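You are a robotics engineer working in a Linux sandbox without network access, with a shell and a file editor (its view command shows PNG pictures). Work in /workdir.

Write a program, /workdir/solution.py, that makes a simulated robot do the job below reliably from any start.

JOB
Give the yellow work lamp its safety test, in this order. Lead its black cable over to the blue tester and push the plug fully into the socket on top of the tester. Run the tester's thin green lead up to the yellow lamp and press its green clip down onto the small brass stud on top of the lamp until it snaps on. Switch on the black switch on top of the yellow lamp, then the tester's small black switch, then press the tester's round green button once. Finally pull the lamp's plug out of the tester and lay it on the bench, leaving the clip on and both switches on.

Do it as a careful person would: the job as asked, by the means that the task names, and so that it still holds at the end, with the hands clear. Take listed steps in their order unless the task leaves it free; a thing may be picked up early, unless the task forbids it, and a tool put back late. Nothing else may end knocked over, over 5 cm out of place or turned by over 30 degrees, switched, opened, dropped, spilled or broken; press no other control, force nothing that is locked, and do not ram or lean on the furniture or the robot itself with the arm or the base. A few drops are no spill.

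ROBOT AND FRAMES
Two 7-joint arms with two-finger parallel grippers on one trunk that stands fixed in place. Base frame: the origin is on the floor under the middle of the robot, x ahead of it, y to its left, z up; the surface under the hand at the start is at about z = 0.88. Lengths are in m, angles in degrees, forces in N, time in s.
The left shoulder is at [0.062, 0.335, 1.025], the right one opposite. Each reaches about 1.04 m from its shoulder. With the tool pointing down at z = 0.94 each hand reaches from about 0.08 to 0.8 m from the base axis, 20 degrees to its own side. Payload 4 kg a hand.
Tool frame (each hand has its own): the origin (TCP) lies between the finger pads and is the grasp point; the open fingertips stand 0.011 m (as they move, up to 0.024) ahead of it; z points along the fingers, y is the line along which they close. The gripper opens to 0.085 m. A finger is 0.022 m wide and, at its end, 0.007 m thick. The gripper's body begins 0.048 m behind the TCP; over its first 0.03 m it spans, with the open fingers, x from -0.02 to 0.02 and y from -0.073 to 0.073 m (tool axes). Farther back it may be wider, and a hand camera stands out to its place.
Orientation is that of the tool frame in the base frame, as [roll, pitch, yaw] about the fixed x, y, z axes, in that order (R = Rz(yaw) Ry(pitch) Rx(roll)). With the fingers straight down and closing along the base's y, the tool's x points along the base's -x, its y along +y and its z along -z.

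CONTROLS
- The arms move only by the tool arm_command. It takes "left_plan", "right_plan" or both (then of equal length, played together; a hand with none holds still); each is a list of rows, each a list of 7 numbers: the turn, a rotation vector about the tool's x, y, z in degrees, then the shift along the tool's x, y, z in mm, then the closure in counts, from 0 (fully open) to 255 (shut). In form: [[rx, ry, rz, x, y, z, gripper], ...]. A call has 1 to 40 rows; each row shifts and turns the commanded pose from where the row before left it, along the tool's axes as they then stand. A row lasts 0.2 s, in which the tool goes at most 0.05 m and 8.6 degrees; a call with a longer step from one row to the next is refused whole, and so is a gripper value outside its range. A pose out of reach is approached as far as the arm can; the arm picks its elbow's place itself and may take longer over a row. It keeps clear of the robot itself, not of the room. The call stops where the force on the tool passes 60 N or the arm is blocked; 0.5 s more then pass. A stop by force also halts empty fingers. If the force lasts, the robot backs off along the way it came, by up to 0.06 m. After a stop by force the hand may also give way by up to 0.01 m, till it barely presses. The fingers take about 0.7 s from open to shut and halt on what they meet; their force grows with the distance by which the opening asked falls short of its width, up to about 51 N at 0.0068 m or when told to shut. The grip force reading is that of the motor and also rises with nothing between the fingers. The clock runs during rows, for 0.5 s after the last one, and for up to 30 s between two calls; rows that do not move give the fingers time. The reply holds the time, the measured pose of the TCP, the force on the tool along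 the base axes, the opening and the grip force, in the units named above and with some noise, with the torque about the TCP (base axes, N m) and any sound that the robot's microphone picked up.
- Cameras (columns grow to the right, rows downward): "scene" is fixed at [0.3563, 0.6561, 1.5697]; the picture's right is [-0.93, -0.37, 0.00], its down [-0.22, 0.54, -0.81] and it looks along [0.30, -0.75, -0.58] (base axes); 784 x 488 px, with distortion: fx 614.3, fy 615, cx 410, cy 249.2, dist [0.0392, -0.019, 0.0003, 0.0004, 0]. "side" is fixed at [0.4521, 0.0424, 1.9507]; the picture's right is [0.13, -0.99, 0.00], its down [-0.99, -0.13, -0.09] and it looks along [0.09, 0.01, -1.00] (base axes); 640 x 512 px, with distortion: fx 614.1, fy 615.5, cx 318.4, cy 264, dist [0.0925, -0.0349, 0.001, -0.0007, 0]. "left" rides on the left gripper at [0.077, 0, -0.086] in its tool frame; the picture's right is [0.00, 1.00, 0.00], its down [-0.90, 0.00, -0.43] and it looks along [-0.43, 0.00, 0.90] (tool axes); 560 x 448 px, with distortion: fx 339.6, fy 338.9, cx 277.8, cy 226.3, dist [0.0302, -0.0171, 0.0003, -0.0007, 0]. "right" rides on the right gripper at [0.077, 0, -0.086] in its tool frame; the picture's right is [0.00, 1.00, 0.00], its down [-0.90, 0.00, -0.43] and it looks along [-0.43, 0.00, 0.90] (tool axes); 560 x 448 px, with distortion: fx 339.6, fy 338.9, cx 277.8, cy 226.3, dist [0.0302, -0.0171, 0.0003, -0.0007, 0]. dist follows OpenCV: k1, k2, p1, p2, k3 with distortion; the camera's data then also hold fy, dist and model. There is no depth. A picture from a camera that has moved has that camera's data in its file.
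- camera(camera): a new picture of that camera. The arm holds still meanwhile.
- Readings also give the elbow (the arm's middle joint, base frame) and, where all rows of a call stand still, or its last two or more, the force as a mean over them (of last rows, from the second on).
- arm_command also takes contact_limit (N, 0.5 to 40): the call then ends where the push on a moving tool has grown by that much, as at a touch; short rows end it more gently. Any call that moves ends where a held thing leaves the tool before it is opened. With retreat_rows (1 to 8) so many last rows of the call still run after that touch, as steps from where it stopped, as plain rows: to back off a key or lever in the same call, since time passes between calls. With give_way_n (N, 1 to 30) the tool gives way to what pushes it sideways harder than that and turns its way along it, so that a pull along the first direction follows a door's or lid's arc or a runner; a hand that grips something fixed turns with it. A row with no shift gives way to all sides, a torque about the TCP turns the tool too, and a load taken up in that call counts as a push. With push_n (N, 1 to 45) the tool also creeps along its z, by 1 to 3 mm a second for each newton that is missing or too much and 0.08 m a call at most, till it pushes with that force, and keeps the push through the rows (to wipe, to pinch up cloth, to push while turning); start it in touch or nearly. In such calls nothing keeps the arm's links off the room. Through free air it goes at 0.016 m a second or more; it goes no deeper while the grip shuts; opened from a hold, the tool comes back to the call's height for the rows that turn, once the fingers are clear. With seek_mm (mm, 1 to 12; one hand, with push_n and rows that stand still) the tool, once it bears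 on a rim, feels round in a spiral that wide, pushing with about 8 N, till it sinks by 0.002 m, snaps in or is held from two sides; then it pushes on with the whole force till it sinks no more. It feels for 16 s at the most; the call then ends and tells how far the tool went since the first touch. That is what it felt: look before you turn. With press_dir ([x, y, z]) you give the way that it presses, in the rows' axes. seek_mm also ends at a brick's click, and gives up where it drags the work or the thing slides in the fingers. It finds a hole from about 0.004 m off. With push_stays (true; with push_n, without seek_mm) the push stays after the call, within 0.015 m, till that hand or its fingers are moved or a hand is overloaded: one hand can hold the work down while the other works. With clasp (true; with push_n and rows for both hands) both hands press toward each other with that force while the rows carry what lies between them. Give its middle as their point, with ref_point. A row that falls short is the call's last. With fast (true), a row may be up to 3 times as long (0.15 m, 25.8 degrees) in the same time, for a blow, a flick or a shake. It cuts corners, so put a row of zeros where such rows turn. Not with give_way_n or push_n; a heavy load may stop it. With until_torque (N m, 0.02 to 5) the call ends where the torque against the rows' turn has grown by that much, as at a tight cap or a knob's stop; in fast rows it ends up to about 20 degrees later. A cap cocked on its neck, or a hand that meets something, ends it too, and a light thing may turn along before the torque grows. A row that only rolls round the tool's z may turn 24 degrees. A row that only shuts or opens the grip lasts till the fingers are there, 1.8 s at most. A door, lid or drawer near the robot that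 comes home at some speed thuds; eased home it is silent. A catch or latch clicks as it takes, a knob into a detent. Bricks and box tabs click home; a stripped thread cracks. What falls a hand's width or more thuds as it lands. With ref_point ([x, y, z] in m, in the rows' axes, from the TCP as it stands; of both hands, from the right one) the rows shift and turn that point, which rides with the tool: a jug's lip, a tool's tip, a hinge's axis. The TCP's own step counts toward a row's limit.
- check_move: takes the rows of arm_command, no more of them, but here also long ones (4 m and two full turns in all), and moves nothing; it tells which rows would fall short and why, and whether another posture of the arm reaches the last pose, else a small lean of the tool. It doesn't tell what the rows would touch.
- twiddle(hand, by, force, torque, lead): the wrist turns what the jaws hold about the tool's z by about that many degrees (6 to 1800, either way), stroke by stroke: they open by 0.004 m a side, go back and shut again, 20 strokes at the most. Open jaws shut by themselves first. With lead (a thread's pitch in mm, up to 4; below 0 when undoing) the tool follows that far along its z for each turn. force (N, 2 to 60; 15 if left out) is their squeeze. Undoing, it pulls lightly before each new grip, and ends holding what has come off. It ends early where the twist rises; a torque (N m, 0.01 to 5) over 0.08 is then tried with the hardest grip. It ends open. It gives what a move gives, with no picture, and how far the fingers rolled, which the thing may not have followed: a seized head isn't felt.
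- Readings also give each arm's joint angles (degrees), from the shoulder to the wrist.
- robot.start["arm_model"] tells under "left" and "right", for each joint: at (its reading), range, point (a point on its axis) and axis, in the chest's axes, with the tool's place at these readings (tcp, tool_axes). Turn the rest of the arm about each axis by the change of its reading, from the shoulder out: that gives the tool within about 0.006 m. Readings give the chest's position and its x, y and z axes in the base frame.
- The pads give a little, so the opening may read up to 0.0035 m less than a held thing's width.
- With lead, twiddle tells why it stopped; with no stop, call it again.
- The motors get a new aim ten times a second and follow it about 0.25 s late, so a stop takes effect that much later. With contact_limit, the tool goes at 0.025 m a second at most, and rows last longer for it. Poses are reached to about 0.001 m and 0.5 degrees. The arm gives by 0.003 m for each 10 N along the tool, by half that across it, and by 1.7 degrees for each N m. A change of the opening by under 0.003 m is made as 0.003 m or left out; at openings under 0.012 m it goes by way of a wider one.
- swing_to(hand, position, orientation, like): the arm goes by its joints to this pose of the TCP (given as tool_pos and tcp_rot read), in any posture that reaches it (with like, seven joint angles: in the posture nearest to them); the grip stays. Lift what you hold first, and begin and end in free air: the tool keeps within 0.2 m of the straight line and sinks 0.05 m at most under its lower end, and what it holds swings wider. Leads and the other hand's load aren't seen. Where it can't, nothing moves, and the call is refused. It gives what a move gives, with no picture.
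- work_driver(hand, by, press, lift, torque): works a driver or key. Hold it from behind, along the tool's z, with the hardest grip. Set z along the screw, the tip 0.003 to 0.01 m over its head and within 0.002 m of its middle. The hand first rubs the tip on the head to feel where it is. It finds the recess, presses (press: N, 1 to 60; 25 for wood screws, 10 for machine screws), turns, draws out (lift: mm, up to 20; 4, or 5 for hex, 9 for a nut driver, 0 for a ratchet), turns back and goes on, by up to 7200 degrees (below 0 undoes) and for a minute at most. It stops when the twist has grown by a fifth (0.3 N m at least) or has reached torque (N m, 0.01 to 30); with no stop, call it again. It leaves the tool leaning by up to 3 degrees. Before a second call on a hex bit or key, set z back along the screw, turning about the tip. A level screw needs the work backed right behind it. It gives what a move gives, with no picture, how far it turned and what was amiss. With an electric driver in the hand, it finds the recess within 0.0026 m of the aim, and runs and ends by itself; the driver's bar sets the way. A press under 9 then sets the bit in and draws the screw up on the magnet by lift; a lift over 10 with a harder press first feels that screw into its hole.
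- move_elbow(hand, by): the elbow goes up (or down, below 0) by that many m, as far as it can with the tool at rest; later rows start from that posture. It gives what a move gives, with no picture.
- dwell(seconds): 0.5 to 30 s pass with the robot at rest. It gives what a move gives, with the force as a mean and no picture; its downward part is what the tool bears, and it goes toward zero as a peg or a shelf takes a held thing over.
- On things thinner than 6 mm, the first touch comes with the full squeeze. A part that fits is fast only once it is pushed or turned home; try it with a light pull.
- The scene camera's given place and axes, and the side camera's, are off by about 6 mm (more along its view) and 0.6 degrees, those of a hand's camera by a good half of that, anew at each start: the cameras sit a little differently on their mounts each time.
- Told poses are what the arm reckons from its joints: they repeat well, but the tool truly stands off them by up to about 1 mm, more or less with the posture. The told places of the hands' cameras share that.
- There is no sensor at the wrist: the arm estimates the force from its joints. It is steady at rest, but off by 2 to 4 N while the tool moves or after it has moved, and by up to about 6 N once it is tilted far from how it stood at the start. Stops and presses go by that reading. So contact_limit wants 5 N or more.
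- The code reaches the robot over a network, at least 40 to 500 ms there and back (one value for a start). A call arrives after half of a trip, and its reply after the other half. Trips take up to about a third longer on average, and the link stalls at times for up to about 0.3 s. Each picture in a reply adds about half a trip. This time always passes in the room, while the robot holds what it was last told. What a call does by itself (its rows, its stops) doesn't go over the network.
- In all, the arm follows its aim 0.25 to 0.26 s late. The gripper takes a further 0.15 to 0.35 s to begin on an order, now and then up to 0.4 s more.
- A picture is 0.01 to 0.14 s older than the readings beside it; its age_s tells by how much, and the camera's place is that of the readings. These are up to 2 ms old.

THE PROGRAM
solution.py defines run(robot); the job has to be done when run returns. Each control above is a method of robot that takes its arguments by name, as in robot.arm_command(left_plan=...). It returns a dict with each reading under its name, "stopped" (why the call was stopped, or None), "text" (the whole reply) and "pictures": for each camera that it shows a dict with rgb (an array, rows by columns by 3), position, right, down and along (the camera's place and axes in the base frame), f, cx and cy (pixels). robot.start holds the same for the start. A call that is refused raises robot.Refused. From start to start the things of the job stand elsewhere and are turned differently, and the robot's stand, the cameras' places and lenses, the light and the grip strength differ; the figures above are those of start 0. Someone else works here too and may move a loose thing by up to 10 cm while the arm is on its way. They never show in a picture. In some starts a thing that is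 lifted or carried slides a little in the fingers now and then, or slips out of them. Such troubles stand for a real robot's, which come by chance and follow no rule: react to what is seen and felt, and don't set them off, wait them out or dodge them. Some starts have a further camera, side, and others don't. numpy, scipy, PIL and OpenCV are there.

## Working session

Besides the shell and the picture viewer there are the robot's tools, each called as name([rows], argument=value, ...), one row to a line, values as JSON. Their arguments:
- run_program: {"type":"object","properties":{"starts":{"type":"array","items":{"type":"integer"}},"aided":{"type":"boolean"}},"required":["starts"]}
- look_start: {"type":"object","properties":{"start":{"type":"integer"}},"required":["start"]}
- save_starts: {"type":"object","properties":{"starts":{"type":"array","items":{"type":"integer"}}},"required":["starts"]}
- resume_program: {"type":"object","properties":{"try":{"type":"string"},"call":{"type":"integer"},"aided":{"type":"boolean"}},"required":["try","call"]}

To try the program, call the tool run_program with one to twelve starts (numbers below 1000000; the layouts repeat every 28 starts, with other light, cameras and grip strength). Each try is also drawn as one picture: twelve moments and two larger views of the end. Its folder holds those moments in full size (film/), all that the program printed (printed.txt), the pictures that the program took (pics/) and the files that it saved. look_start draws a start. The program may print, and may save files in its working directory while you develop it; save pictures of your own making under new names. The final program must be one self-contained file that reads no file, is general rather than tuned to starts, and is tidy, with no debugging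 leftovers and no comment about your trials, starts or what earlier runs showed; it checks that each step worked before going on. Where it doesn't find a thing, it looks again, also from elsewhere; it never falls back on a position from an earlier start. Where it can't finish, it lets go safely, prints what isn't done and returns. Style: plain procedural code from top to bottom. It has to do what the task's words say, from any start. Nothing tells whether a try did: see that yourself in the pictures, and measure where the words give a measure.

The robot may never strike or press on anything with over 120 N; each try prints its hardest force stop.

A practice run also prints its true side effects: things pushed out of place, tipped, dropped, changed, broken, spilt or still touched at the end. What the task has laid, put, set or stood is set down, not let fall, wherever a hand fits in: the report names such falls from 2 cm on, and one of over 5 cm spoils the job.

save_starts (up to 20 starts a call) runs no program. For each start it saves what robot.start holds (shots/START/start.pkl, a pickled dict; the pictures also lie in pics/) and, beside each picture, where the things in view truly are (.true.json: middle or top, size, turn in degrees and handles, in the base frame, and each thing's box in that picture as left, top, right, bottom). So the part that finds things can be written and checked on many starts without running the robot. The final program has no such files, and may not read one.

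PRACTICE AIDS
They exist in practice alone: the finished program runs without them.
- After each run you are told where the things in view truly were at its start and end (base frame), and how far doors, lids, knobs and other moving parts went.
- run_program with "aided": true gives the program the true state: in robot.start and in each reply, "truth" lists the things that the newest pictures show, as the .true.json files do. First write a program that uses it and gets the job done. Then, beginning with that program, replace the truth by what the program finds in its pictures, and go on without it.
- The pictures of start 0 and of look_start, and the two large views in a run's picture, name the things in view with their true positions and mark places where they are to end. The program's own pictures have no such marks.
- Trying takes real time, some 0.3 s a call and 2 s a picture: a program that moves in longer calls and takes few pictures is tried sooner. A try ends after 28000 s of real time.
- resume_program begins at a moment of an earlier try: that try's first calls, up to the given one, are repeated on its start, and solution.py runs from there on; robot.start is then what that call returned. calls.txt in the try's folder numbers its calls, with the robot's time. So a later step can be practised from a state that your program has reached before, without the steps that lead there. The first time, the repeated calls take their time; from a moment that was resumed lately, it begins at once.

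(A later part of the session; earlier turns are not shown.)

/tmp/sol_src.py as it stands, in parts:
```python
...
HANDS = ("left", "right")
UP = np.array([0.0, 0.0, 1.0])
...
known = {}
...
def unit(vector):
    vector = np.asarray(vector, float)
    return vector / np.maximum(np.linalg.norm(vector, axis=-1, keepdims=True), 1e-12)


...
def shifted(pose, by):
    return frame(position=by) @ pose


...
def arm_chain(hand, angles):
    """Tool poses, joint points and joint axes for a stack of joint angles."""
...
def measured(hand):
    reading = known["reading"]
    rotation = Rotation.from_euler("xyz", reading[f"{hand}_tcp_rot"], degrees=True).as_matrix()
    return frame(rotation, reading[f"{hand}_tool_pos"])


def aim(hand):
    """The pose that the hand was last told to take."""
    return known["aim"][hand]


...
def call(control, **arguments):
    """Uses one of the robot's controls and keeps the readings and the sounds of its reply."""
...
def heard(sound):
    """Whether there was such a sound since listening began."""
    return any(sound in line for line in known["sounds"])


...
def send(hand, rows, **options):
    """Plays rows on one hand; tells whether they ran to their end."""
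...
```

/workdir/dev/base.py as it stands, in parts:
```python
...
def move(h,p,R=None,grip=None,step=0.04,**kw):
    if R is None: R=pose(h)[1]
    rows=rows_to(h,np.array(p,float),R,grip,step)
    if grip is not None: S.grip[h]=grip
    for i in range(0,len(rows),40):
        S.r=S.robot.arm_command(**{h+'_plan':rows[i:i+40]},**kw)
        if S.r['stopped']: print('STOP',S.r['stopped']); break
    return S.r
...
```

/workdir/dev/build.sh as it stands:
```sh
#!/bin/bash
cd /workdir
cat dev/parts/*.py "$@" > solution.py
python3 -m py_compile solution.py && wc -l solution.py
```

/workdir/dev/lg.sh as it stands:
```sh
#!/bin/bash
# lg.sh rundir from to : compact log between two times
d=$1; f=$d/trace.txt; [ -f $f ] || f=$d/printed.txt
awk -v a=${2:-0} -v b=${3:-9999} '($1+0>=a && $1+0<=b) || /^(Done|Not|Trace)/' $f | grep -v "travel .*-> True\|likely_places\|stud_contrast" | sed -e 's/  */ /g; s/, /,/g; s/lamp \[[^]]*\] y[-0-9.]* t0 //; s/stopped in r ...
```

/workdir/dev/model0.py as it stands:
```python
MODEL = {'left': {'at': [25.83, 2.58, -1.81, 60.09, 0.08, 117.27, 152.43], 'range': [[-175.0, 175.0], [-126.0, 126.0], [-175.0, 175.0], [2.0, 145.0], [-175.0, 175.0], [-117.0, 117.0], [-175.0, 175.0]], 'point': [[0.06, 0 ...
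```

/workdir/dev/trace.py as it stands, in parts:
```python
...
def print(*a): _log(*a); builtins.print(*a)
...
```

```bash
cd /workdir; W=200 dev/lg.sh runs/013_start15 30 420 | head -70
```

```text
 31.2 #18 arm_c LR 4 [419.8,359.7,1270.4] [179.9,-35.4,0] q [-53,-18,-24,88,-24,77,27] F [-0.4,-1.3,-0.6] w 0.0851 
 31.2 find_lamp (v4,v5,v7..10)
 31.2 fit (v7,v8,v10..8) [[720,75,880] [0,0,170]] (25,16,12..7) -> ([[717.1,75.5,880.1] [-0,-0,166.7]],0.844)
 31.2 stud_evidence (v7,v8,v10..8) [[717.1,75.5,880.1] [0,0,-13.3]] -> -0.1586279
 31.2 stud_evidence (v7,v8,v10..8) [[717.1,75.5,880.1] [-0,-0,166.7]] -> 0.36442524
 31.2 find_lamp -> True
 31.2 survey -> None cpu 2.3
 31.2 find_tester
 31.2 fit (v7,v8,v10..8) [[600,-233.5,880] [0,0,0]] -> ([[598.9,-245.6,879.9] [-0,0,-0.3]],0.732)
 31.2 find_tester -> True
Done: find the tester and the lamp
 31.2 find_loose plug
 38.4 #19 arm_c L 16 [758.2,201.2,1003.9] [-179.7,-20.2,-14.9] q [-2,47,-29,52,23,66,-6] F [0.5,-1.2,-1.4] w 0.0851 
 38.4 #20 pic left plug [0.796,0.187,0.902] y-40.0 t1 clip [0.52,0.07,0.897] y-90.0 t0
 41.6 #21 arm_c L 10 [782.1,260.8,984.4] [-179.7,-40.1,-75] q [-21,67,-57,30,13,81,73] F [0.3,-1.2,2.4] w 0.0851 
 44.1 #22 move_ L 0 [782.1,260.4,984.3] [-179.8,-40.1,-74.9] q [-14,62,-16,31,-26,83,84] F [0.1,0,1.8] w 0.0851 
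 44.1 #23 pic left plug [0.796,0.187,0.902] y-40.0 t1 clip [0.52,0.07,0.897] y-90.0 t0
 44.1 pose_in (v20,v23) plug [0.795,0.185,0.911] -> ([[795.3,186.5,911.4] [-0.5,-0.9,-39.7]],0.851)
 44.1 cable_near (v20,v23) [0.795,0.186,0.911] -> arr(1152,3)
 44.1 find_loose -> True cpu 2.3
 44.1 take_hold plug G
 44.1 plan_carry plug G -> ()
 44.1 take_hold -> None
 44.1 find_loose plug
 47.6 #24 arm_c L 9 [758.7,209,1005.6] [-179.9,-20.4,-30.1] q [9,45,7,51,-15,67,29] F [-0.3,-0.5,1.4] w 0.0851 
 47.6 #25 pic left plug [0.796,0.187,0.902] y-40.0 t1 clip [0.52,0.07,0.897] y-90.0 t0
 50.8 #26 arm_c L 10 [777.9,257,985.3] [-179.9,-39.9,-74.9] q [-14,60,-17,33,-25,82,84] F [0,0.8,0.4] w 0.0851 
 50.8 #27 pic left plug [0.796,0.187,0.902] y-40.0 t1 clip [0.52,0.07,0.897] y-90.0 t0
 50.8 pose_in (v25,v27) plug [0.795,0.185,0.911] -> ([[795.1,186.3,911] [-3.6,-1.2,-40]],0.859)
 50.8 cable_near (v25,v27) [0.795,0.186,0.911] -> arr(1224,3)
 50.8 find_loose -> True cpu 1.1
 50.8 take_hold plug G
 50.8 plan_carry plug G -> ()
 50.8 take_hold -> None
 50.8 find_loose plug
 54.7 #28 arm_c L 10 [758.3,208.5,1005] [-179.8,-20.3,-30.1] q [8,44,5,51,-13,66,28] F [-0.7,-1.2,-0.1] w 0.0851 
 54.7 #29 pic left plug [0.796,0.187,0.902] y-40.0 t1 clip [0.52,0.07,0.897] y-90.0 t0
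 57.8 #30 arm_c L 9 [777,256.9,984.4] [179.9,-39.8,-74.9] q [-14,60,-16,33,-26,82,84] F [0.7,-1.9,1] w 0.0851 
 57.8 #31 pic left plug [0.796,0.187,0.902] y-40.0 t1 clip [0.52,0.07,0.897] y-90.0 t0
 57.8 pose_in (v29,v31) plug [0.795,0.185,0.911] -> ([[795.3,186.5,911.2] [-3.7,-1.9,-40.1]],0.847)
 57.8 cable_near (v29,v31) [0.795,0.186,0.911] -> arr(1229,3)
 57.8 find_loose -> True cpu 1.1
 57.8 take_hold plug G
 57.8 plan_carry plug G -> ()
 57.8 take_hold -> None
 57.8 find_loose plug
 61.4 #32 arm_c L 9 [757.8,208.3,1004.8] [-180,-19.9,-29.9] q [9,45,7,50,-14,68,28] F [1.2,1,1.5] w 0.0851 
 61.4 #33 pic left plug [0.796,0.187,0.902] y-40.0 t1 clip [0.52,0.07,0.897] y-90.0 t0
 64.4 #34 arm_c L 9 [777.5,256.6,984.3] [-180,-39.9,-74.9] q [-14,60,-16,33,-25,82,84] F [-0.5,-1.5,3.1] w 0.0851 
 64.4 #35 pic left plug [0.796,0.187,0.902] y-40.0 t1 clip [0.52,0.07,0.897] y-90.0 t0
 64.4 pose_in (v33,v35) plug [0.795,0.185,0.911] -> ([[795.1,186.2,910.6] [-4.2,-1.6,-40]],0.866)
 64.4 cable_near (v33,v35) [0.795,0.186,0.911] -> arr(1104,3)
 64.4 find_loose -> True cpu 1.1
 64.4 take_hold plug G
 64.4 plan_carry plug G -> ()
 64.4 take_hold -> None
 64.4 find_loose plug
 67.9 #36 arm_c L 9 [758.8,208.4,1004.7] [-179.9,-20.3,-30.2] q [8,45,4,51,-12,67,28] F [-0.8,0,-0.8] w 0.0851 
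 67.9 #37 pic left plug [0.796,0.187,0.902] y-40.0 t1 clip [0.52,0.07,0.897] y-90.0 t0
 71.3 #38 arm_c L 10 [777.1,257.4,983.2] [180,-40.2,-75.1] q [-15,61,-18,33,-24,82,84] F [0.4,-0.8,2.1] w 0.0851 
 71.3 #39 pic left plug [0.796,0.187,0.902] y-40.0 t1 clip [0.52,0.07,0.897] y-90.0 t0
 71.3 pose_in (v37,v39) plug [0.795,0.185,0.911] -> ([[795.3,186.5,911.6] [-2.6,-1.9,-40]],0.847)
 71.3 cable_near (v37,v39) [0.795,0.186,0.912] -> arr(1213,3)
 71.3 find_loose -> True cpu 1.0
 71.3 take_hold plug G
 71.3 plan_carry plug G -> ()
 71.3 take_hold -> None
 71.3 find_loose plug
 74.7 #40 arm_c L 9 [758.6,208.5,1005.6] [179.9,-20.3,-30.1] q [8,45,4,50,-12,67,28] F [-0.3,-0.3,0.7] w 0.0851 
 74.7 #41 pic left plug [0.796,0.187,0.902] y-40.0 t1 clip [0.52,0.07,0.897] y-90.0 t0
```

```bash
cd /workdir; grep -n "blocked" runs/013_start*/trace.txt | sed -e 's/  */ /g' | cut -c1-250; echo; grep -h "pop" runs/013_start*/trace.txt | sed -e 's/  */ /g' | cut -c1-200; W=200 dev/lg.sh runs/013_start1 235 258; sed -n 130,138p runs/013_start1/calls.txt | cut -c1-300; cat dev/model0.py | head -c 600; cat dev/x_mech.py | head -40
```

```text
runs/013_start1/trace.txt:89: 99.7 #49 arm_c L 7 {'push_n': 45} [647.7, -172.5, 1010.0] [-175.7, -53.4, -93.4] q [19, 53, -11, 54, -48, 56, 89] F [-2.5, 0.5, -1.3] w 0.0404 ['stopped in row 7 (left hand): the arm was blocked; the comma']
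runs/013_start1/trace.txt:237: 234.6 #125 arm_c R 12 [642.5, -195.1, 1002.2] [179.4, -26.9, -0.1] q [10, 26, -11, 89, 21, 42, -31] F [1.1, -0.4, -1.3] w 0.036 ['stopped in row 12 (right hand): the arm was blocked; the com']
runs/013_start1/trace.txt:262: 257.8 #137 arm_c R 12 [651.6, -195.2, 999.7] [-180.0, 5.2, 0.1] q [9, 50, -12, 38, 8, 97, -16] F [-3.5, -0.1, -0.7] w 0.036 ['stopped in row 12 (right hand): the arm was blocked; the com']
runs/013_start1/trace.txt:290: 290.1 #151 arm_c L 12 [636.5, -196.4, 1000.4] [-178.2, -47.2, -1.3] q [52, 52, -11, 52, 57, 61, -79] F [-2.6, 2.9, 1.4] w 0.036 ['stopped in row 12 (left hand): the arm was blocked; the comm']
runs/013_start1/trace.txt:321: 331.2 #167 arm_c L 13 [638.0, -196.6, 999.5] [177.6, 47.2, 178.5] q [50, 54, -18, 50, 63, 64, 100] F [-4.2, 1.6, -6.9] w 0.036 ['stopped in row 13 (left hand): the arm was blocked; the comm']
runs/013_start1/trace.txt:348: 362.9 #180 arm_c R 13 [651.8, -195.5, 1000.3] [-179.8, 3.8, 0.2] q [8, 49, -14, 41, 9, 94, -17] F [-3.0, -1.1, -2.6] w 0.036 ['stopped in row 13 (right hand): the arm was blocked; the com']
runs/013_start1/trace.txt:374: 392.7 #193 arm_c R 12 [648.9, -195.4, 1002.3] [-179.5, 5.6, -179.9] q [6, 40, -18, 58, 14, 78, 159] F [0.0, 0.6, 0.3] w 0.036 ['stopped in row 12 (right hand): the arm was blocked; the com']
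runs/013_start18/trace.txt:91: 113.4 #50 arm_c L 7 {'push_n': 45} [648.6, -171.9, 1007.6] [-176.4, -48.7, -92.0] q [22, 52, -8, 51, -43, 58, 82] F [-2.2, 0.2, 1.5] w 0.0404 ['heard: snap', 'stopped in row 7 (left hand): the arm was blocked; the comma
runs/013_start19/trace.txt:72: 82.8 #38 arm_c L 7 [539.1, -193.8, 1003.6] [176.3, -41.1, 1.8] q [66, 42, 10, 67, 35, 52, -78] F [-0.6, 1.8, 3.7] w 0.0365 ['heard: snap', 'stopped in row 7 (left hand): the arm was blocked; the comma']
runs/013_start23/trace.txt:140: 166.4 #70 arm_c L 7 {'push_n': 45} [591.4, -193.9, 1000.4] [178.8, -29.8, 0.6] q [60, 52, 20, 43, 7, 67, -52] F [-1.6, 1.8, 1.0] w 0.0359 ['heard: snap', 'stopped in row 7 (left hand): the arm was blocked; the comma']
runs/013_start3/trace.txt:129: 139.8 #68 arm_c L 10 [575.7, 263.8, 1162.7] [177.5, -25.7, -79.1] q [-20, 30, -24, 53, -14, 96, 76] F [-1.2, -14.4, -5.4] w 0.0252 ['stopped in row 10 (left hand): the arm was blocked (hand on ']
runs/013_start3/trace.txt:131: 142.0 #69 arm_c L 4 [569.3, 262.6, 1163.3] [175.1, -25.4, -62.3] q [-20, 24, -21, 62, -16, 88, 64] F [-1.2, -11.7, -5.6] w 0.0252 ['stopped in row 4 (left hand): the arm was blocked (hand on s']
runs/013_start8/trace.txt:74: 79.8 #39 arm_c L 7 {'push_n': 45} [648.3, -174.9, 1011.4] [-176.6, -42.0, -91.7] q [22, 54, -15, 43, -26, 62, 70] F [0.6, 1.9, 1.1] w 0.0405 ['stopped in row 7 (left hand): the arm was blocked; the comma']
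runs/013_start8/trace.txt:223: 208.5 #109 arm_c R 12 [642.9, -193.9, 1001.7] [179.6, -25.9, 0.2] q [10, 26, -10, 88, 18, 43, -29] F [-4.0, 0.1, -5.8] w 0.0359 ['stopped in row 12 (right hand): the arm was blocked; the com']
runs/013_start8/trace.txt:248: 233.5 #121 arm_c R 13 [650.6, -193.6, 998.9] [179.2, 3.9, 0.1] q [8, 49, -13, 41, 10, 95, -17] F [-4.1, 0.8, -1.5] w 0.0359 ['stopped in row 13 (right hand): the arm was blocked; the com']
runs/013_start8/trace.txt:273: 258.4 #133 arm_c R 12 [651.5, -193.9, 998.5] [179.2, 3.7, 0.1] q [10, 49, -10, 41, 7, 94, -16] F [-2.4, 0.1, -0.5] w 0.0359 ['stopped in row 12 (right hand): the arm was blocked; the com']
runs/013_start8/trace.txt:298: 283.7 #145 arm_c R 13 [638.7, -193.9, 1001.7] [179.3, -35.1, 0.2] q [14, 22, -6, 99, 30, 29, -42] F [0.2, -1.3, -3.7] w 0.0359 ['stopped in row 13 (right hand): the arm was blocked; the com']
runs/013_start8/trace.txt:324: 314.4 #158 arm_c R 12 [642.7, -193.6, 1002.9] [-178.8, 25.2, -179.7] q [1, 28, -25, 86, 29, 48, 143] F [-4.4, -1.9, -6.4] w 0.0359 ['stopped in row 12 (right hand): the arm was blocked; the com']
runs/013_start8/trace.txt:352: 353.0 #172 arm_c L 12 [639.1, -194.9, 1003.7] [-179.0, -36.8, -0.8] q [53, 55, 0, 38, 32, 67, -60] F [-2.0, 3.1, 2.0] w 0.0359 ['stopped in row 12 (left hand): the arm was blocked; the comm']

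 210.7 #106 arm_c R 12 [547.1, -194.6, 1054.4] [179.7, -20.1, 0.2] q [8, 15, -15, 92, 14, 56, -28] F [-1.5, -0.8, -0.3] w 0.0361 ['heard: pop']
 221.2 #108 arm_c R 12 [644.8, -193.2, 1055.0] [179.8, -29.5, 0.6] q [-2, 24, -28, 85, 29, 49, -36] F [0.1, 1.9, -0.7] w 0.036 ['heard: pop']
 192.1 #104 arm_c R 12 [545.2, -194.0, 1054.3] [179.9, -19.6, 0.2] q [7, 15, -17, 92, 14, 56, -28] F [0.2, 2.8, 0.7] w 0.036 ['heard: pop']
 314.6 #132 arm_c R 12 [592.7, -194.9, 1055.1] [179.4, -30.1, 0.4] q [10, 15, -12, 95, 21, 43, -33] F [0.3, 0.6, -1.2] w 0.0359 ['heard: pop']
 211.5 #107 arm_c R 12 [544.0, -244.1, 1054.5] [-179.8, -20.2, 0.2] q [-4, 13, -21, 95, 12, 54, -20] F [-1.3, 0.3, -0.2] w 0.036 ['heard: pop']
 204.5 #104 arm_c R 12 [591.8, -195.2, 1054.1] [-179.7, -29.7, 0.3] q [8, 15, -15, 95, 20, 43, -32] F [0.5, -0.5, -2.4] w 0.036 ['heard: pop']
Done: find the tester and the lamp
Done: plug the lamp into the tester
Done: snap the clip onto the stud
Done: switch the lamp on
Done: switch the tester on
Done: press the test button
 236.1 #126 arm_c R 1 [641.5,-194.5,1003.1] [179.4,-26.9,-0.1] q [10,25,-11,89,21,42,-31] F [-0.6,-0.9,0.5] w 0.0616 
 237.9 #127 arm_c R 6 [621.8,-194.5,1058.1] [179.4,-27,-0.1] q [10,20,-12,86,18,50,-29] F [0.1,0,0.5] w 0.0616 
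 237.9 find_loose plug
 239.7 #128 arm_c R 4 [605.8,-195,1081.8] [-179.9,-19.7,0.2] q [8,22,-14,77,13,64,-23] F [-0.7,0.4,1.7] w 0.0852 
 239.7 #129 pic right plug [0.65,-0.195,0.979] y90.0 t1 clip [0.536,0.434,1.071] y-50.0 t0
 242.9 #130 arm_c R 10 [602.4,-115.3,1032.1] [179.7,-59.8,-59.8] q [60,50,29,64,38,83,-108] F [0.2,0.5,0.1] w 0.0852 
 242.9 ELBOW OFF 0.042 predicted [53,48,12,64,48,88,-114]
 244.2 #131 move_ R 0 [602.5,-115.1,1032.3] [179.7,-59.8,-59.7] q [56,49,18,64,44,87,-112] F [0.5,0.6,-0.4] w 0.0852 
 244.2 #132 pic right plug [0.65,-0.195,0.979] y90.0 t1 clip [0.536,0.434,1.071] y-50.0 t0
 244.2 pose_in (v129,v132) plug [0.65,-0.195,0.989] -> ([[649.8,-195.1,988.2] [1.9,-0.8,90.1]],0.696)
 244.2 cable_near (v129,v132) [0.65,-0.195,0.988] -> arr(137,3)
 244.2 find_loose -> True cpu 1.4
 244.2 take_hold plug G
 244.2 plan_carry plug G -> ((right,[[0,0,11] [180,0,-90]]),(left,[[0,13.7,11.5] [180,-50,-90]]),(left,[[0,13.7,11.5] [180,50,90]])..28)
 248.9 #133 arm_c R 13 [651.4,-196.4,1054.9] [-179.4,2.2,0.2] q [9,47,-12,33,8,102,-16] F [-0.4,-0.5,1.6] w 0.0624 
 248.9 #134 pic right plug [0.65,-0.195,0.979] y90.0 t1 clip [0.536,0.434,1.071] y-50.0 t0
 248.9 fit (v134) [[649.8,-195.1,988.2] [1.9,-0.8,90.1]] (14,8,5..5) -> ([[650.2,-195.2,987.9] [1.7,-0.5,90.2]],0.716)
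 252.4 #135 arm_c R 13 {'contact_limit': 12} [650.4,-195.3,998.9] [-179.4,2.2,0.1] q [8,47,-12,45,8,91,-16] F [-0.8,0.2,0.7] w 0.0624 
 254.3 #136 arm_c R 1 [650.4,-195.4,999.3] [-179.5,2.1,0.1] q [8,47,-12,46,8,90,-16] F [-1.4,0,1] w 0.036 
 254.3 take_hold -> right cpu 0.7
 257.8 #137 arm_c R 12 [651.6,-195.2,999.7] [-180,5.2,0.1] q [9,50,-12,38,8,97,-16] F [-3.5,-0.1,-0.7] w 0.036 ['STOP 12 (right hand): the arm was blocked; the com']
Not done: unplug the lamp and lay the plug on the bench
130 242.9 s arm_command
131 244.2 s move_elbow
132 244.4 s camera
133 248.9 s arm_command
134 249.1 s camera
135 252.4 s arm_command
136 254.3 s arm_command
137 257.8 s arm_command
138 259.2 s arm_command

MODEL = {'left': {'at': [25.83, 2.58, -1.81, 60.09, 0.08, 117.27, 152.43], 'range': [[-175.0, 175.0], [-126.0, 126.0], [-175.0, 175.0], [2.0, 145.0], [-175.0, 175.0], [-117.0, 117.0], [-175.0, 175.0]], 'point': [[0.06, 0.33, -0.1284], [0.0623, 0.3348, 0.0], [0.0736, 0.3364, 0.2102], [0.0792, 0.3267, 0.4203], [0.2403, 0.2352, 0.516], [0.3237, 0.1915, 0.5647], [0.3237, 0.1912, 0.3972]], 'axis': [[0.0, 0.0, -1.0], [0.4357, 0.9001, 0.0], [0.0405, -0.0196, 0.999], [0.464, 0.8859, -0.0014], [0.7873, -0.4116, 0.4591], [0.4634, 0.8862, -0.0001], [0.0008, -0.0006, -1.0]], 'slides': [False, False, Fals
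def look(h):
    r = known["robot"].camera(camera=h)
    if r.get("truth"): known["truth"] = r["truth"] + known["truth"]
def show(*names):
    for n in names:
        t = T(n); print('   ', n, {k: t.get(k) for k in ('centre', 'yaw', 'tilt', 'now') if k in t})
def still(h, n=3, **o):
    return send(h, [np.zeros(6)] * n, **o)
def run(robot):
    begin(robot); truth_frames()
    for h in HANDS:
        if measured(h)[2, 3] < 1.2: move(h, shifted(measured(h), [0, 0, 0.07]))
        swing_to_rest(h)
    look('scene'); truth_frames()
    h = 'left'
    c = np.array(T('green earth clip')['centre'])
    grasp = backed(tool_pose(c + [0, 0, 0.006], 0, 20), 0.012)
    set_fingers(h, 0.05)
    print(travel(h, backed(grasp, 0.06))); note('pre', h); look(h)
    move(h, grasp, pace=0.015); look(h)
    set_fingers(h, 0); note('grip', h); look(h); show('green earth clip')
    move(h, shifted(grasp, [0, 0, 0.05])); look(h); show('green earth clip')
    hold = inverse(aim(h)) @ frame(position=T('green earth clip')['centre'])
    sw = T('yellow task lamp switch'); ax = -unit(sw['axis']); piv = np.array(sw['pivot'])
    stud = piv + 0.041 * ax; stud[2] = 1.054
    over = frame(position=stud + [0, 0, 0.017 + 0.012]) @ inverse(hold)
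    print(travel(h, shifted(over, [0, 0, 0.03]), load=np.array([[0, 0, 0.02, 0.025]]))); look(h)
    move(h, over); still(h); note('over', h); look(h); show('green earth clip', 'yellow task lamp')
    move(h, shifted(over, [0, 0, -0.025]), pace=0.002, contact_limit=6); note('touch', h); look(h); show('green earth clip', 'yellow task lamp')
    down = (aim(h)[:3, :3].T @ -UP).tolist()
    for n in (10, 20, 30):
        still(h, 8, push_n=n, press_dir=down); note(f'push {n}', h); print(known['reading']['text'][-400:]); look(h); show('green earth clip', 'yellow task lamp')
    for k in range(5):
        move(h, shifted(aim(h), [0, 0, 0.001])); still(h); note('pull', h)
    look(h); show('green earth clip', 'yellow task lamp')
    move(h, shifted(aim(h), [0, 0, -0.004]))
    set_fingers(h, 0.04); note('open', h)
    move(h, backed(aim(h), 0.07)); look(h); show('green earth clip', 'yellow task lamp')
    # lamp toggle
```

```bash
cd /workdir; cat dev/base.py | head -40; cat > dev/x_pull.py <<'EOF'

def begin(robot):
    start = robot.start
    known.clear()
    known.update({"robot": robot, "reading": start, "model": MODEL, "chest": np.array(start["chest position"]),
                  "fixed cameras": ["scene"],
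                  "random": np.random.default_rng(0), "closure": dict.fromkeys(HANDS, 0), "mount error": {}, "gain": {}, "sounds": [], "tried": [], "clip is on": False})
    known["aim"] = {hand: measured(hand) for hand in HANDS}
def note(s, h):
    r = known['reading']
    print(s, r['time_s'], r[h + '_tool_pos'], r[h + '_tcp_rot'], np.round(r[h + '_joint angles'], 1).tolist(), 'F', r[h + '_wrist_force'], 'T', r[h + '_ft_torque'], 'w', r[h + '_width'], r['stopped'], known['sounds'])
def ramp(h, n, step=0.002):
    a = aim(h)
    for k in range(n):
        ok = send(h, [np.r_[0, 0, 0, 1000 * step * aim(h)[2, :3]]] + [np.zeros(6)] * 3); note(f'pull {k + 1}', h)
        if not ok or heard('pop'): print(known['reading']['text']); return
        known['aim'][h] = shifted(aim(h), step * UP)
    move(h, a, pace=0.004); note('back', h)
def run(robot):
    begin(robot); h = 'right'; known['closure'][h] = 255
    note('start', h)
    ramp(h, 10)
    for by in (-0.08, -0.08):
        if heard('pop'): return
        call('move_elbow', hand=h, by=by); note('elbow', h); known['aim'][h] = measured(h)
        ramp(h, 10)
EOF
dev/build.sh dev/model0.py dev/x_pull.py
```

```text
import numpy as np, cv2, math
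from scipy.spatial.transform import Rotation as Rot

def unit(v):
    v=np.asarray(v,float); return v/np.linalg.norm(v)
def rot(axis,deg):
    return Rot.from_rotvec(unit(axis)*math.radians(deg)).as_matrix()
def rpy_to_R(r): return Rot.from_euler('xyz',r,degrees=True).as_matrix()
def R_to_rpy(R): return [float(x) for x in Rot.from_matrix(R).as_euler('xyz',degrees=True)]
def tool_R(heading,tilt=0.0):
    """camera side (tool x) faces heading; fingers lean toward heading by tilt"""
    return rot([0,0,1],heading)@rot([0,1,0],-tilt)@np.diag([1.,-1.,-1.])
class S: pass
def pose(h): return np.array(S.r[h+'_tool_pos']),rpy_to_R(S.r[h+'_tcp_rot'])
def fk(h,q):
    m=S.model[h]; R=np.eye(3); t=np.zeros(3); pts=[]; axs=[]
    for i in range(7):
        p=np.array(m['point'][i]); a=np.array(m['axis'][i])
        pts.append(R@p+t); axs.append(R@a)
        Ri=rot(a,q[i]-m['at'][i]); t=t+R@(p-Ri@p); R=R@Ri
    c=S.chest
    return R@np.array(m['tcp'])+t+c, R@np.array(m['tool_axes']).T, np.array(pts)+c, np.array(axs)
def init(robot):
    S.robot=robot; S.r=robot.start; S.model=robot.start['arm_model']; S.chest=np.array(robot.start['chest position'])
    S.grip={'left':0,'right':0}
def rows_to(h,p,R,grip=None,step=0.04,turn=7.0,frm=None):
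    p0,R0=frm or pose(h)
    g=S.grip[h] if grip is None else grip
    rv=Rot.from_matrix(R0.T@R).as_rotvec()
    n=max(1,int(math.ceil(max(np.linalg.norm(p-p0)/step,np.degrees(np.linalg.norm(rv))/turn))))
    rows=[]
    for k in range(n):
        Rk=R0@Rot.from_rotvec(rv*k/n).as_matrix()
        rows.append([*map(float,np.degrees(rv/n)),*map(float,Rk.T@(p-p0)/n*1000),g])
    return rows
def move(h,p,R=None,grip=None,step=0.04,**kw):
    if R is None: R=pose(h)[1]
    rows=rows_to(h,np.array(p,float),R,grip,step)
    if grip is not None: S.grip[h]=grip
    for i in range(0,len(rows),40):
1615 solution.py
```

resume_program(try="runs/013_start1", call=136, aided=true)

```text
start 1: the program ran to its end; ended at 308 s after 35 calls; force stops 0; side effects: task lamp plug is still touched; picture: runs/014_start1/film.png
truly, at the start (base frame, m): yellow task lamp plug middle [0.926, 0.038, 0.902], turned -175.0 degrees; test outlet on top of the appliance tester middle [0.65, -0.195, 0.958], turned 90.0 degrees; yellow task lamp middle [0.545, 0.397, 0.967], turned 105.0 degrees; yellow task lamp switch middle [0.55, 0.398, 1.06], turned to -0.0 degrees (shut 0.0, open 60.0); appliance tester power switch middle [0.615, -0.035, 0.95], turned to -0.0 degrees (shut 0.0, open 60.0); appliance tester test button middle [0.62, -0.09, 0.944], slid to -0.0 (shut 0.0, open 0.004); voltage pen switch middle [0.467, -0.333, 0.908], turned to -0.0 degrees (shut 0.0, open 60.0); voltage pen middle [0.457, -0.385, 0.891], turned 170.0 degrees; earth test lead middle [0.509, -0.034, 0.883]; electrician bench second drawer middle [0.576, -0.312, 0.762], slid to 0.0 (shut 0.0, open 0.34); white flex offcut middle [0.432, 0.025, 0.883]
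truly, at the end (base frame, m): yellow task lamp plug middle [0.65, -0.195, 0.98], turned 90.0 degrees; test outlet on top of the appliance tester middle [0.65, -0.195, 0.958], turned 90.0 degrees; yellow task lamp middle [0.546, 0.396, 0.967], turned 106.0 degrees; yellow task lamp switch middle [0.542, 0.394, 1.06], turned to 60.0 degrees (shut 0.0, open 60.0); appliance tester power switch middle [0.625, -0.035, 0.95], turned to 60.0 degrees (shut 0.0, open 60.0); appliance tester test button middle [0.62, -0.09, 0.944], slid to -0.0 (shut 0.0, open 0.004); appliance tester lead middle [0.857, -0.199, 0.917]; green earth clip middle [0.536, 0.434, 1.071], turned -50.0 degrees; voltage pen switch middle [0.467, -0.333, 0.908], turned to -0.0 degrees (shut 0.0, open 60.0); electrician bench second drawer middle [0.576, -0.312, 0.762], slid to 0.0 (shut 0.0, open 0.34); voltage pen middle [0.457, -0.385, 0.891], turned 170.0 degrees; appliance tester plug middle [0.941, -0.17, 1.04], turned -90.0 degrees; yellow task lamp lead middle [0.586, 0.099, 0.927]; white flex offcut middle [0.432, 0.025, 0.883]; red task lamp switch middle [0.695, 0.43, 1.06], turned to -0.0 degrees (shut 0.0, open 60.0); heat gun lead middle [0.812, -0.528, 1.041]
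truly, parts that move: yellow task lamp switch turns from 0 (shut) to 60 (open) degrees: -0 at the start, -0 to 60 on the way, 60 at the end; appliance tester power switch turns from 0 (shut) to 60 (open) degrees: -0 at the start, -0 to 60 on the way, 60 at the end; appliance tester test button slides from 0 (shut) to 4 (open) mm: -0 at the start, -0 to 2.7 on the way, -0 at the end; voltage pen switch turns from 0 (shut) to 60 (open) degrees: -0 at the start, -0 to -0 on the way, -0 at the end; electrician bench second drawer slides from 0 (shut) to 340 (open) mm: 0 at the start, 0 to 0 on the way, 0 at the end; red task lamp switch turns from 0 (shut) to 60 (open) degrees: -0 at the start, -0 to -0 on the way, -0 at the end; electrician bench first drawer slides from 0 (shut) to 340 (open) mm: 0 at the start, 0 to 0 on the way, 0 at the end
.6, 104.2, -37.0] F [3.1, 2.1, -18.3] T [-0.14, -0.51, 0.18] w 0.036 None []
pull 9 286.4 [0.6508, -0.1955, 0.9998] [-179.5, 2.6, 0.1] [-6.7, 60.8, -76.8, 43.3, 58.5, 104.4, -36.9] F [3.0, 2.2, -18.3] T [-0.12, -0.57, 0.17] w 0.036 None []
pull 10 287.8 [0.6508, -0.1956, 0.9998] [-179.4, 2.8, 0.1] [-6.6, 60.9, -76.7, 43.1, 58.5, 104.5, -36.8] F [3.1, 2.3, -18.3] T [-0.13, -0.63, 0.15] w 0.036 None []
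back 289.8 [0.6503, -0.1955, 0.9999] [-179.5, 1.9, 0.1] [-7.3, 60.3, -76.4, 44.7, 58.1, 103.2, -37.3] F [2.0, 0.0, 0.7] T [-0.15, -0.34, 0.22] w 0.036 None []
elbow 291.8 [0.6503, -0.1955, 0.9999] [-179.5, 1.8, 0.1] [-6.1, 71.3, -108.5, 44.9, 87.4, 117.1, -42.8] F [1.9, 0.5, 0.7] T [-0.19, -0.36, 0.23] w 0.036 None []
pull 1 293.2 [0.6504, -0.1955, 0.9999] [-179.5, 2.0, 0.1] [-6.0, 71.3, -108.4, 44.7, 87.3, 117.1, -42.7] F [2.3, 0.6, -2.2] T [-0.15, -0.36, 0.25] w 0.036 None []
pull 2 294.6 [0.6504, -0.1955, 0.9999] [-179.5, 2.0, 0.1] [-6.4, 70.3, -105.5, 44.7, 84.5, 115.7, -42.5] F [4.0, 2.0, -4.9] T [-0.21, -0.45, 0.23] w 0.036 None []
pull 3 296.1 [0.6504, -0.1955, 0.9999] [-179.5, 2.1, 0.1] [-6.6, 69.6, -103.4, 44.5, 82.5, 114.8, -42.2] F [3.4, 1.5, -8.1] T [-0.13, -0.41, 0.24] w 0.036 None []
pull 4 297.5 [0.6505, -0.1955, 0.9999] [-179.5, 2.1, 0.1] [-6.7, 69.0, -101.6, 44.4, 80.8, 114.0, -41.9] F [4.0, 1.8, -11.0] T [-0.1, -0.45, 0.22] w 0.036 None []
pull 5 298.9 [0.6506, -0.1955, 0.9999] [-179.5, 2.3, 0.2] [-6.8, 68.4, -99.8, 44.1, 79.1, 113.3, -41.5] F [3.3, 1.7, -13.6] T [-0.12, -0.46, 0.22] w 0.036 None []
pull 6 300.3 [0.6506, -0.1955, 0.9999] [-179.5, 2.3, 0.2] [-6.9, 67.7, -97.7, 43.9, 77.1, 112.5, -41.2] F [3.4, 2.4, -16.7] T [-0.13, -0.47, 0.22] w 0.036 None []
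pull 7 301.8 [0.6507, -0.1955, 1.0] [-179.5, 2.5, 0.2] [-6.9, 67.0, -95.6, 43.6, 75.3, 111.7, -40.7] F [3.2, 2.4, -18.1] T [-0.14, -0.46, 0.22] w 0.036 None []
pull 8 303.2 [0.6507, -0.1956, 1.0] [-179.4, 2.6, 0.1] [-6.9, 66.4, -93.7, 43.4, 73.6, 111.0, -40.4] F [3.3, 2.3, -18.4] T [-0.14, -0.48, 0.21] w 0.036 None []
pull 9 304.6 [0.6508, -0.1956, 1.0] [-179.4, 2.7, 0.1] [-6.9, 65.8, -91.9, 43.2, 71.9, 110.3, -40.0] F [3.9, 2.3, -18.5] T [-0.12, -0.55, 0.2] w 0.036 None []
pull 10 306.0 [0.6508, -0.1956, 1.0] [-179.4, 2.8, 0.1] [-6.9, 65.2, -90.0, 43.0, 70.2, 109.6, -39.6] F [3.6, 2.0, -18.6] T [-0.13, -0.56, 0.16] w 0.036 None []
back 308.1 [0.6502, -0.1956, 0.9999] [-179.4, 1.8, 0.2] [-7.7, 62.1, -82.1, 45.0, 62.9, 105.2, -38.8] F [3.9, 1.1, 0.7] T [-0.1, -0.35, 0.22] w 0.036 None []
```

```bash
cd /workdir; cut -c1-200 runs/014_start1/printed.txt | head -26
```

```text
start 254.3 [0.6505, -0.1955, 0.9995] [-179.5, 2.1, 0.1] [7.8, 46.6, -12.4, 45.5, 7.9, 90.5, -16.4] F [-1.4, 0.0, 1.0] T [-0.04, -0.35, 0.19] w 0.036 None []
pull 1 255.7 [0.6505, -0.1955, 0.9995] [-179.5, 2.1, 0.1] [7.8, 46.6, -12.4, 45.4, 7.9, 90.6, -16.4] F [-0.8, 0.5, -3.8] T [-0.07, -0.29, 0.19] w 0.036 None []
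pull 2 257.1 [0.6505, -0.1955, 0.9995] [-179.5, 2.2, 0.1] [7.8, 46.6, -12.4, 45.4, 7.9, 90.6, -16.5] F [-1.4, 0.5, -9.6] T [-0.08, -0.32, 0.18] w 0.036 None []
pull 3 258.6 [0.6506, -0.1955, 0.9995] [-179.5, 2.3, 0.1] [7.8, 46.7, -12.4, 45.2, 7.9, 90.8, -16.5] F [-2.1, 0.5, -12.6] T [-0.08, -0.36, 0.17] w 0.036 None []
pull 4 260.0 [0.6506, -0.1955, 0.9995] [-179.5, 2.3, 0.1] [7.8, 46.7, -12.4, 45.1, 7.8, 90.9, -16.5] F [-2.3, 0.5, -15.8] T [-0.08, -0.36, 0.16] w 0.036 None []
pull 5 261.4 [0.6507, -0.1955, 0.9995] [-179.5, 2.4, 0.1] [7.8, 46.8, -12.3, 45.0, 7.8, 91.1, -16.5] F [-2.5, 0.6, -18.5] T [-0.07, -0.4, 0.14] w 0.036 None []
pull 6 262.9 [0.6507, -0.1955, 0.9996] [-179.5, 2.5, 0.0] [7.9, 46.9, -12.3, 44.7, 7.8, 91.3, -16.5] F [-2.1, 0.6, -18.7] T [-0.04, -0.45, 0.13] w 0.036 None []
pull 7 264.3 [0.6507, -0.1955, 0.9996] [-179.5, 2.5, 0.1] [7.9, 46.9, -12.3, 44.7, 7.8, 91.3, -16.5] F [1.5, -0.3, -18.8] T [-0.02, -0.52, 0.16] w 0.036 None []
pull 8 265.7 [0.6508, -0.1955, 0.9996] [-179.5, 2.6, 0.0] [7.9, 47.0, -12.3, 44.6, 7.8, 91.5, -16.5] F [1.8, -0.3, -19.2] T [-0.03, -0.56, 0.15] w 0.036 None []
pull 9 267.1 [0.6508, -0.1955, 0.9996] [-179.6, 2.7, 0.0] [7.9, 47.1, -12.3, 44.3, 7.8, 91.7, -16.5] F [1.6, -0.1, -19.3] T [-0.06, -0.65, 0.11] w 0.036 None []
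pull 10 268.6 [0.6508, -0.1955, 0.9996] [-179.6, 2.8, 0.0] [7.9, 47.2, -12.3, 44.2, 7.8, 91.8, -16.5] F [2.6, 0.9, -19.4] T [-0.02, -0.68, 0.1] w 0.036 None []
back 270.6 [0.6503, -0.1955, 0.9997] [-179.6, 1.9, 0.1] [7.9, 46.3, -12.2, 45.9, 7.8, 90.1, -16.5] F [1.0, -1.3, 0.8] T [-0.13, -0.37, 0.2] w 0.036 None []
elbow 273.6 [0.6503, -0.1953, 0.9997] [-179.8, 1.8, 0.1] [-7.2, 60.6, -77.3, 44.8, 59.2, 103.6, -37.7] F [2.2, 0.0, 0.9] T [-0.31, -0.42, 0.2] w 0.036 None []
pull 1 275.0 [0.6504, -0.1954, 0.9997] [-179.7, 2.0, 0.1] [-7.1, 60.7, -77.2, 44.6, 59.0, 103.7, -37.5] F [2.0, 0.0, -1.8] T [-0.26, -0.38, 0.21] w 0.036 None []
pull 2 276.4 [0.6504, -0.1954, 0.9997] [-179.7, 2.0, 0.1] [-7.1, 60.7, -77.1, 44.4, 58.9, 103.7, -37.5] F [2.4, 0.0, -4.7] T [-0.2, -0.34, 0.22] w 0.036 None []
pull 3 277.8 [0.6505, -0.1954, 0.9997] [-179.6, 2.1, 0.2] [-7.0, 60.7, -77.0, 44.3, 58.9, 103.8, -37.4] F [2.1, 0.2, -7.3] T [-0.2, -0.4, 0.21] w 0.036 None []
pull 4 279.2 [0.6505, -0.1954, 0.9997] [-179.6, 2.1, 0.2] [-7.0, 60.7, -77.0, 44.3, 58.8, 103.8, -37.3] F [3.6, 1.8, -10.6] T [-0.21, -0.4, 0.2] w 0.036 None []
pull 5 280.7 [0.6506, -0.1955, 0.9997] [-179.6, 2.3, 0.1] [-6.9, 60.7, -76.9, 44.0, 58.7, 104.0, -37.2] F [1.9, 0.5, -13.1] T [-0.17, -0.4, 0.2] w 0.036 None []
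pull 6 282.1 [0.6506, -0.1955, 0.9997] [-179.6, 2.3, 0.2] [-6.9, 60.7, -76.9, 44.0, 58.7, 104.0, -37.2] F [3.2, 2.0, -16.1] T [-0.17, -0.44, 0.19] w 0.036 None []
pull 7 283.5 [0.6506, -0.1955, 0.9998] [-179.5, 2.4, 0.2] [-6.9, 60.7, -76.9, 43.8, 58.6, 104.0, -37.1] F [3.2, 2.1, -18.3] T [-0.12, -0.45, 0.2] w 0.036 None []
pull 8 285.0 [0.6507, -0.1955, 0.9998] [-179.5, 2.5, 0.1] [-6.8, 60.8, -76.8, 43.6, 58.6, 104.2, -37.0] F [3.1, 2.1, -18.3] T [-0.14, -0.51, 0.18] w 0.036 None []
pull 9 286.4 [0.6508, -0.1955, 0.9998] [-179.5, 2.6, 0.1] [-6.7, 60.8, -76.8, 43.3, 58.5, 104.4, -36.9] F [3.0, 2.2, -18.3] T [-0.12, -0.57, 0.17] w 0.036 None []
pull 10 287.8 [0.6508, -0.1956, 0.9998] [-179.4, 2.8, 0.1] [-6.6, 60.9, -76.7, 43.1, 58.5, 104.5, -36.8] F [3.1, 2.3, -18.3] T [-0.13, -0.63, 0.15] w 0.036 None []
back 289.8 [0.6503, -0.1955, 0.9999] [-179.5, 1.9, 0.1] [-7.3, 60.3, -76.4, 44.7, 58.1, 103.2, -37.3] F [2.0, 0.0, 0.7] T [-0.15, -0.34, 0.22] w 0.036 None []
elbow 291.8 [0.6503, -0.1955, 0.9999] [-179.5, 1.8, 0.1] [-6.1, 71.3, -108.5, 44.9, 87.4, 117.1, -42.8] F [1.9, 0.5, 0.7] T [-0.19, -0.36, 0.23] w 0.036 None []
pull 1 293.2 [0.6504, -0.1955, 0.9999] [-179.5, 2.0, 0.1] [-6.0, 71.3, -108.4, 44.7, 87.3, 117.1, -42.7] F [2.3, 0.6, -2.2] T [-0.15, -0.36, 0.25] w 0.036 None []
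```

```bash
cd /workdir; cat > /tmp/st.py <<'EOF'
import sys; sys.path.insert(0,'/workdir/dev')
import numpy as np, pickle
src=''.join(open('/workdir/dev/parts/'+f).read() for f in sorted(__import__('os').listdir('/workdir/dev/parts')) if f.endswith('.py'))
exec(src); exec(open('/workdir/dev/model0.py').read())
known.update(model=MODEL, chest=np.array([0,0,1.025]))
def loads(hand,q,mg=1.0):
    tool,p,a=arm_chain(hand,np.atleast_2d(q))
    z=tool[:,:3,2]
    up=unit(p[:,3]-p[:,1]); fo=unit(p[:,5]-p[:,3])
    ms=[(1.1636,p[:,1]+0.1*up,2),(1.1636,p[:,1]+0.328*up,3),(0.93,p[:,3]+0.0755*fo,4),(0.678,p[:,3]+0.272*fo,5),(0.678,p[:,5]+0.0455*z,6),(0.5,p[:,5]+0.135*z,7),(mg,p[:,5]+0.215*z,7)]
    g=np.zeros((len(tool),7))
    for m,c,n in ms:
        t=np.cross(a,c[:,None]-p)[...,2]*m*9.81
        g[:,:n]+=t[:,:n]
    J=np.cross(a,tool[:,None,:3,3]-p)[...,2]
    return g,J
if __name__=='__main__':
  for q,F in (([7.9,47.1,-12.3,44.3,7.8,91.7,-16.5],19.3),([-6.8,60.8,-76.8,43.6,58.6,104.2,-37.0],18.3),([-6.9,67.0,-95.6,43.6,75.3,111.7,-40.7],18.3),([-6.9,65.2,-90.0,43.0,70.2,109.6,-39.6],18.6)):
    g,J=loads('right',np.array(q)); print(np.round(g[0],1),np.round(J[0],3),np.round((g+J*F)[0],1))
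  for q,F in (([19,53,-11,54,-48,56,89],-45),([60,52,20,43,7,67,-52],-45),([22,54,-15,43,-26,62,70],-45)):
    g,J=loads('left',np.array(q,float)); print(np.round(g[0],1),np.round(J[0],3),np.round((g+J*F)[0],1))
EOF
python3 /tmp/st.py; sed -n 120,126p runs/013_start1/calls.txt
cat > /tmp/e.py <<'EOF'
s=open('/workdir/dev/x_pull.py').read()
s=s.replace("ramp(h, 10)\n    for by in (-0.08, -0.08):","ramp(h, 8, 0.003)\n    for by in (-0.015, -0.02, -0.03):").replace("        ramp(h, 10)","        ramp(h, 8, 0.003)")
open('/workdir/dev/x_pull.py','w').write(s)
EOF
python3 /tmp/e.py; dev/build.sh dev/model0.py dev/x_pull.py;  W=200 dev/lg.sh runs/013_start1 220 236
```

```text
[  0.  -23.9  -1.4  -9.   -0.1   0.1  -0. ] [ 0.    -0.603 -0.047 -0.298 -0.007  0.013 -0.   ] [  0.  -35.6  -2.3 -14.7  -0.2   0.4  -0. ]
[  0.  -24.1  -5.5  -4.4  -0.1   0.1  -0. ] [ 0.    -0.57  -0.188 -0.148 -0.01   0.009 -0.   ] [  0.  -34.5  -9.   -7.1  -0.3   0.3  -0. ]
[  0.  -24.4  -5.8  -1.9  -0.1   0.1  -0. ] [ 0.    -0.57  -0.199 -0.066 -0.01   0.008 -0.   ] [  0.  -34.9  -9.4  -3.1  -0.3   0.2  -0. ]
[  0.  -24.4  -5.7  -2.6  -0.1   0.1  -0. ] [ 0.    -0.57  -0.196 -0.091 -0.011  0.009 -0.   ] [  0.  -35.   -9.4  -4.3  -0.3   0.3  -0. ]
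[  0.  -26.   -3.4  -9.9  -2.   -0.2   0. ] [-0.    -0.723 -0.235 -0.414 -0.207 -0.018  0.   ] [0.  6.6 7.2 8.7 7.3 0.6 0. ]
[  0.  -26.    2.4  -9.9   1.1  -1.    0. ] [-0.    -0.717  0.152 -0.403  0.109 -0.096  0.   ] [ 0.   6.3 -4.5  8.3 -3.8  3.4  0. ]
[  0.  -26.4  -3.2 -10.1  -1.7  -0.8   0. ] [-0.    -0.737 -0.207 -0.422 -0.168 -0.085  0.   ] [0.  6.7 6.1 8.9 5.9 3.  0. ]
120 223.5 s camera
121 226.2 s arm_command
122 226.4 s camera
123 229.7 s arm_command
124 231.1 s arm_command
125 234.6 s arm_command
126 236.1 s arm_command
1615 solution.py
Done: find the tester and the lamp
Done: plug the lamp into the tester
Done: snap the clip onto the stud
Done: switch the lamp on
Done: switch the tester on
 220.6 #117 arm_c R 4 [618.3,-89.4,1020.4] [180,0.1,0.1] q [18,45,-16,44,11,91,-28] F [-0.3,-0.1,2.1] w 0.0 
 220.6 #118 pic right plug [0.65,-0.195,0.979] y90.0 t0 clip [0.536,0.434,1.071] y-50.0 t0
 220.6 display 0.45
 223.4 #119 dwell L 0 [419.6,359.9,1269.8] [179.9,-35.2,0] q [-7,-16,2,89,-5,73,9] F [-2.1,1.2,-0.7] w 0.0223 
 223.4 #120 pic right plug [0.65,-0.195,0.979] y90.0 t0 clip [0.536,0.434,1.071] y-50.0 t0
 223.4 display 0.6
 223.4 run_test -> True
Done: press the test button
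 223.4 unplug
 223.4 take_hold plug G
 223.4 plan_carry plug G -> ((right,[[0,7.8,13.5] [-180,-30,-90]]),(right,[[0,4.9,13.4] [180,-20,-90]]),(right,[[0,10.8,12.9] [-180,-40,-90]])..30)
 226.2 #121 arm_c R 7 [612.6,-193.7,1048.7] [179.7,-30,-0.2] q [10,18,-12,92,21,43,-33] F [0.4,-0.2,1.3] w 0.0619 
 226.2 #122 pic right plug [0.65,-0.195,0.979] y90.0 t0 clip [0.536,0.434,1.071] y-50.0 t0
 226.2 fit (v122) [[648.5,-194.4,988.9] [-0,0,89.9]] (14,8,5..5) -> ([[649.5,-195.2,987.9] [0.1,0,90]],0.727)
 229.7 #123 arm_c R 13 {'contact_limit': 12} [641.3,-195,999.6] [179.6,-30,-0.2] q [11,24,-10,93,23,37,-35] F [0.6,0.5,1.3] w 0.0619 
 231.1 #124 arm_c R 1 [641.3,-195.1,1000.6] [179.6,-30,-0.1] q [11,24,-10,93,23,37,-35] F [1.5,-0.2,3.8] w 0.036 
 231.1 take_hold -> right cpu 0.7
 234.6 #125 arm_c R 12 [642.5,-195.1,1002.2] [179.4,-26.9,-0.1] q [10,26,-11,89,21,42,-31] F [1.1,-0.4,-1.3] w 0.036 ['STOP 12 (right hand): the arm was blocked; the com']
Not done: unplug the lamp and lay the plug on the bench
```

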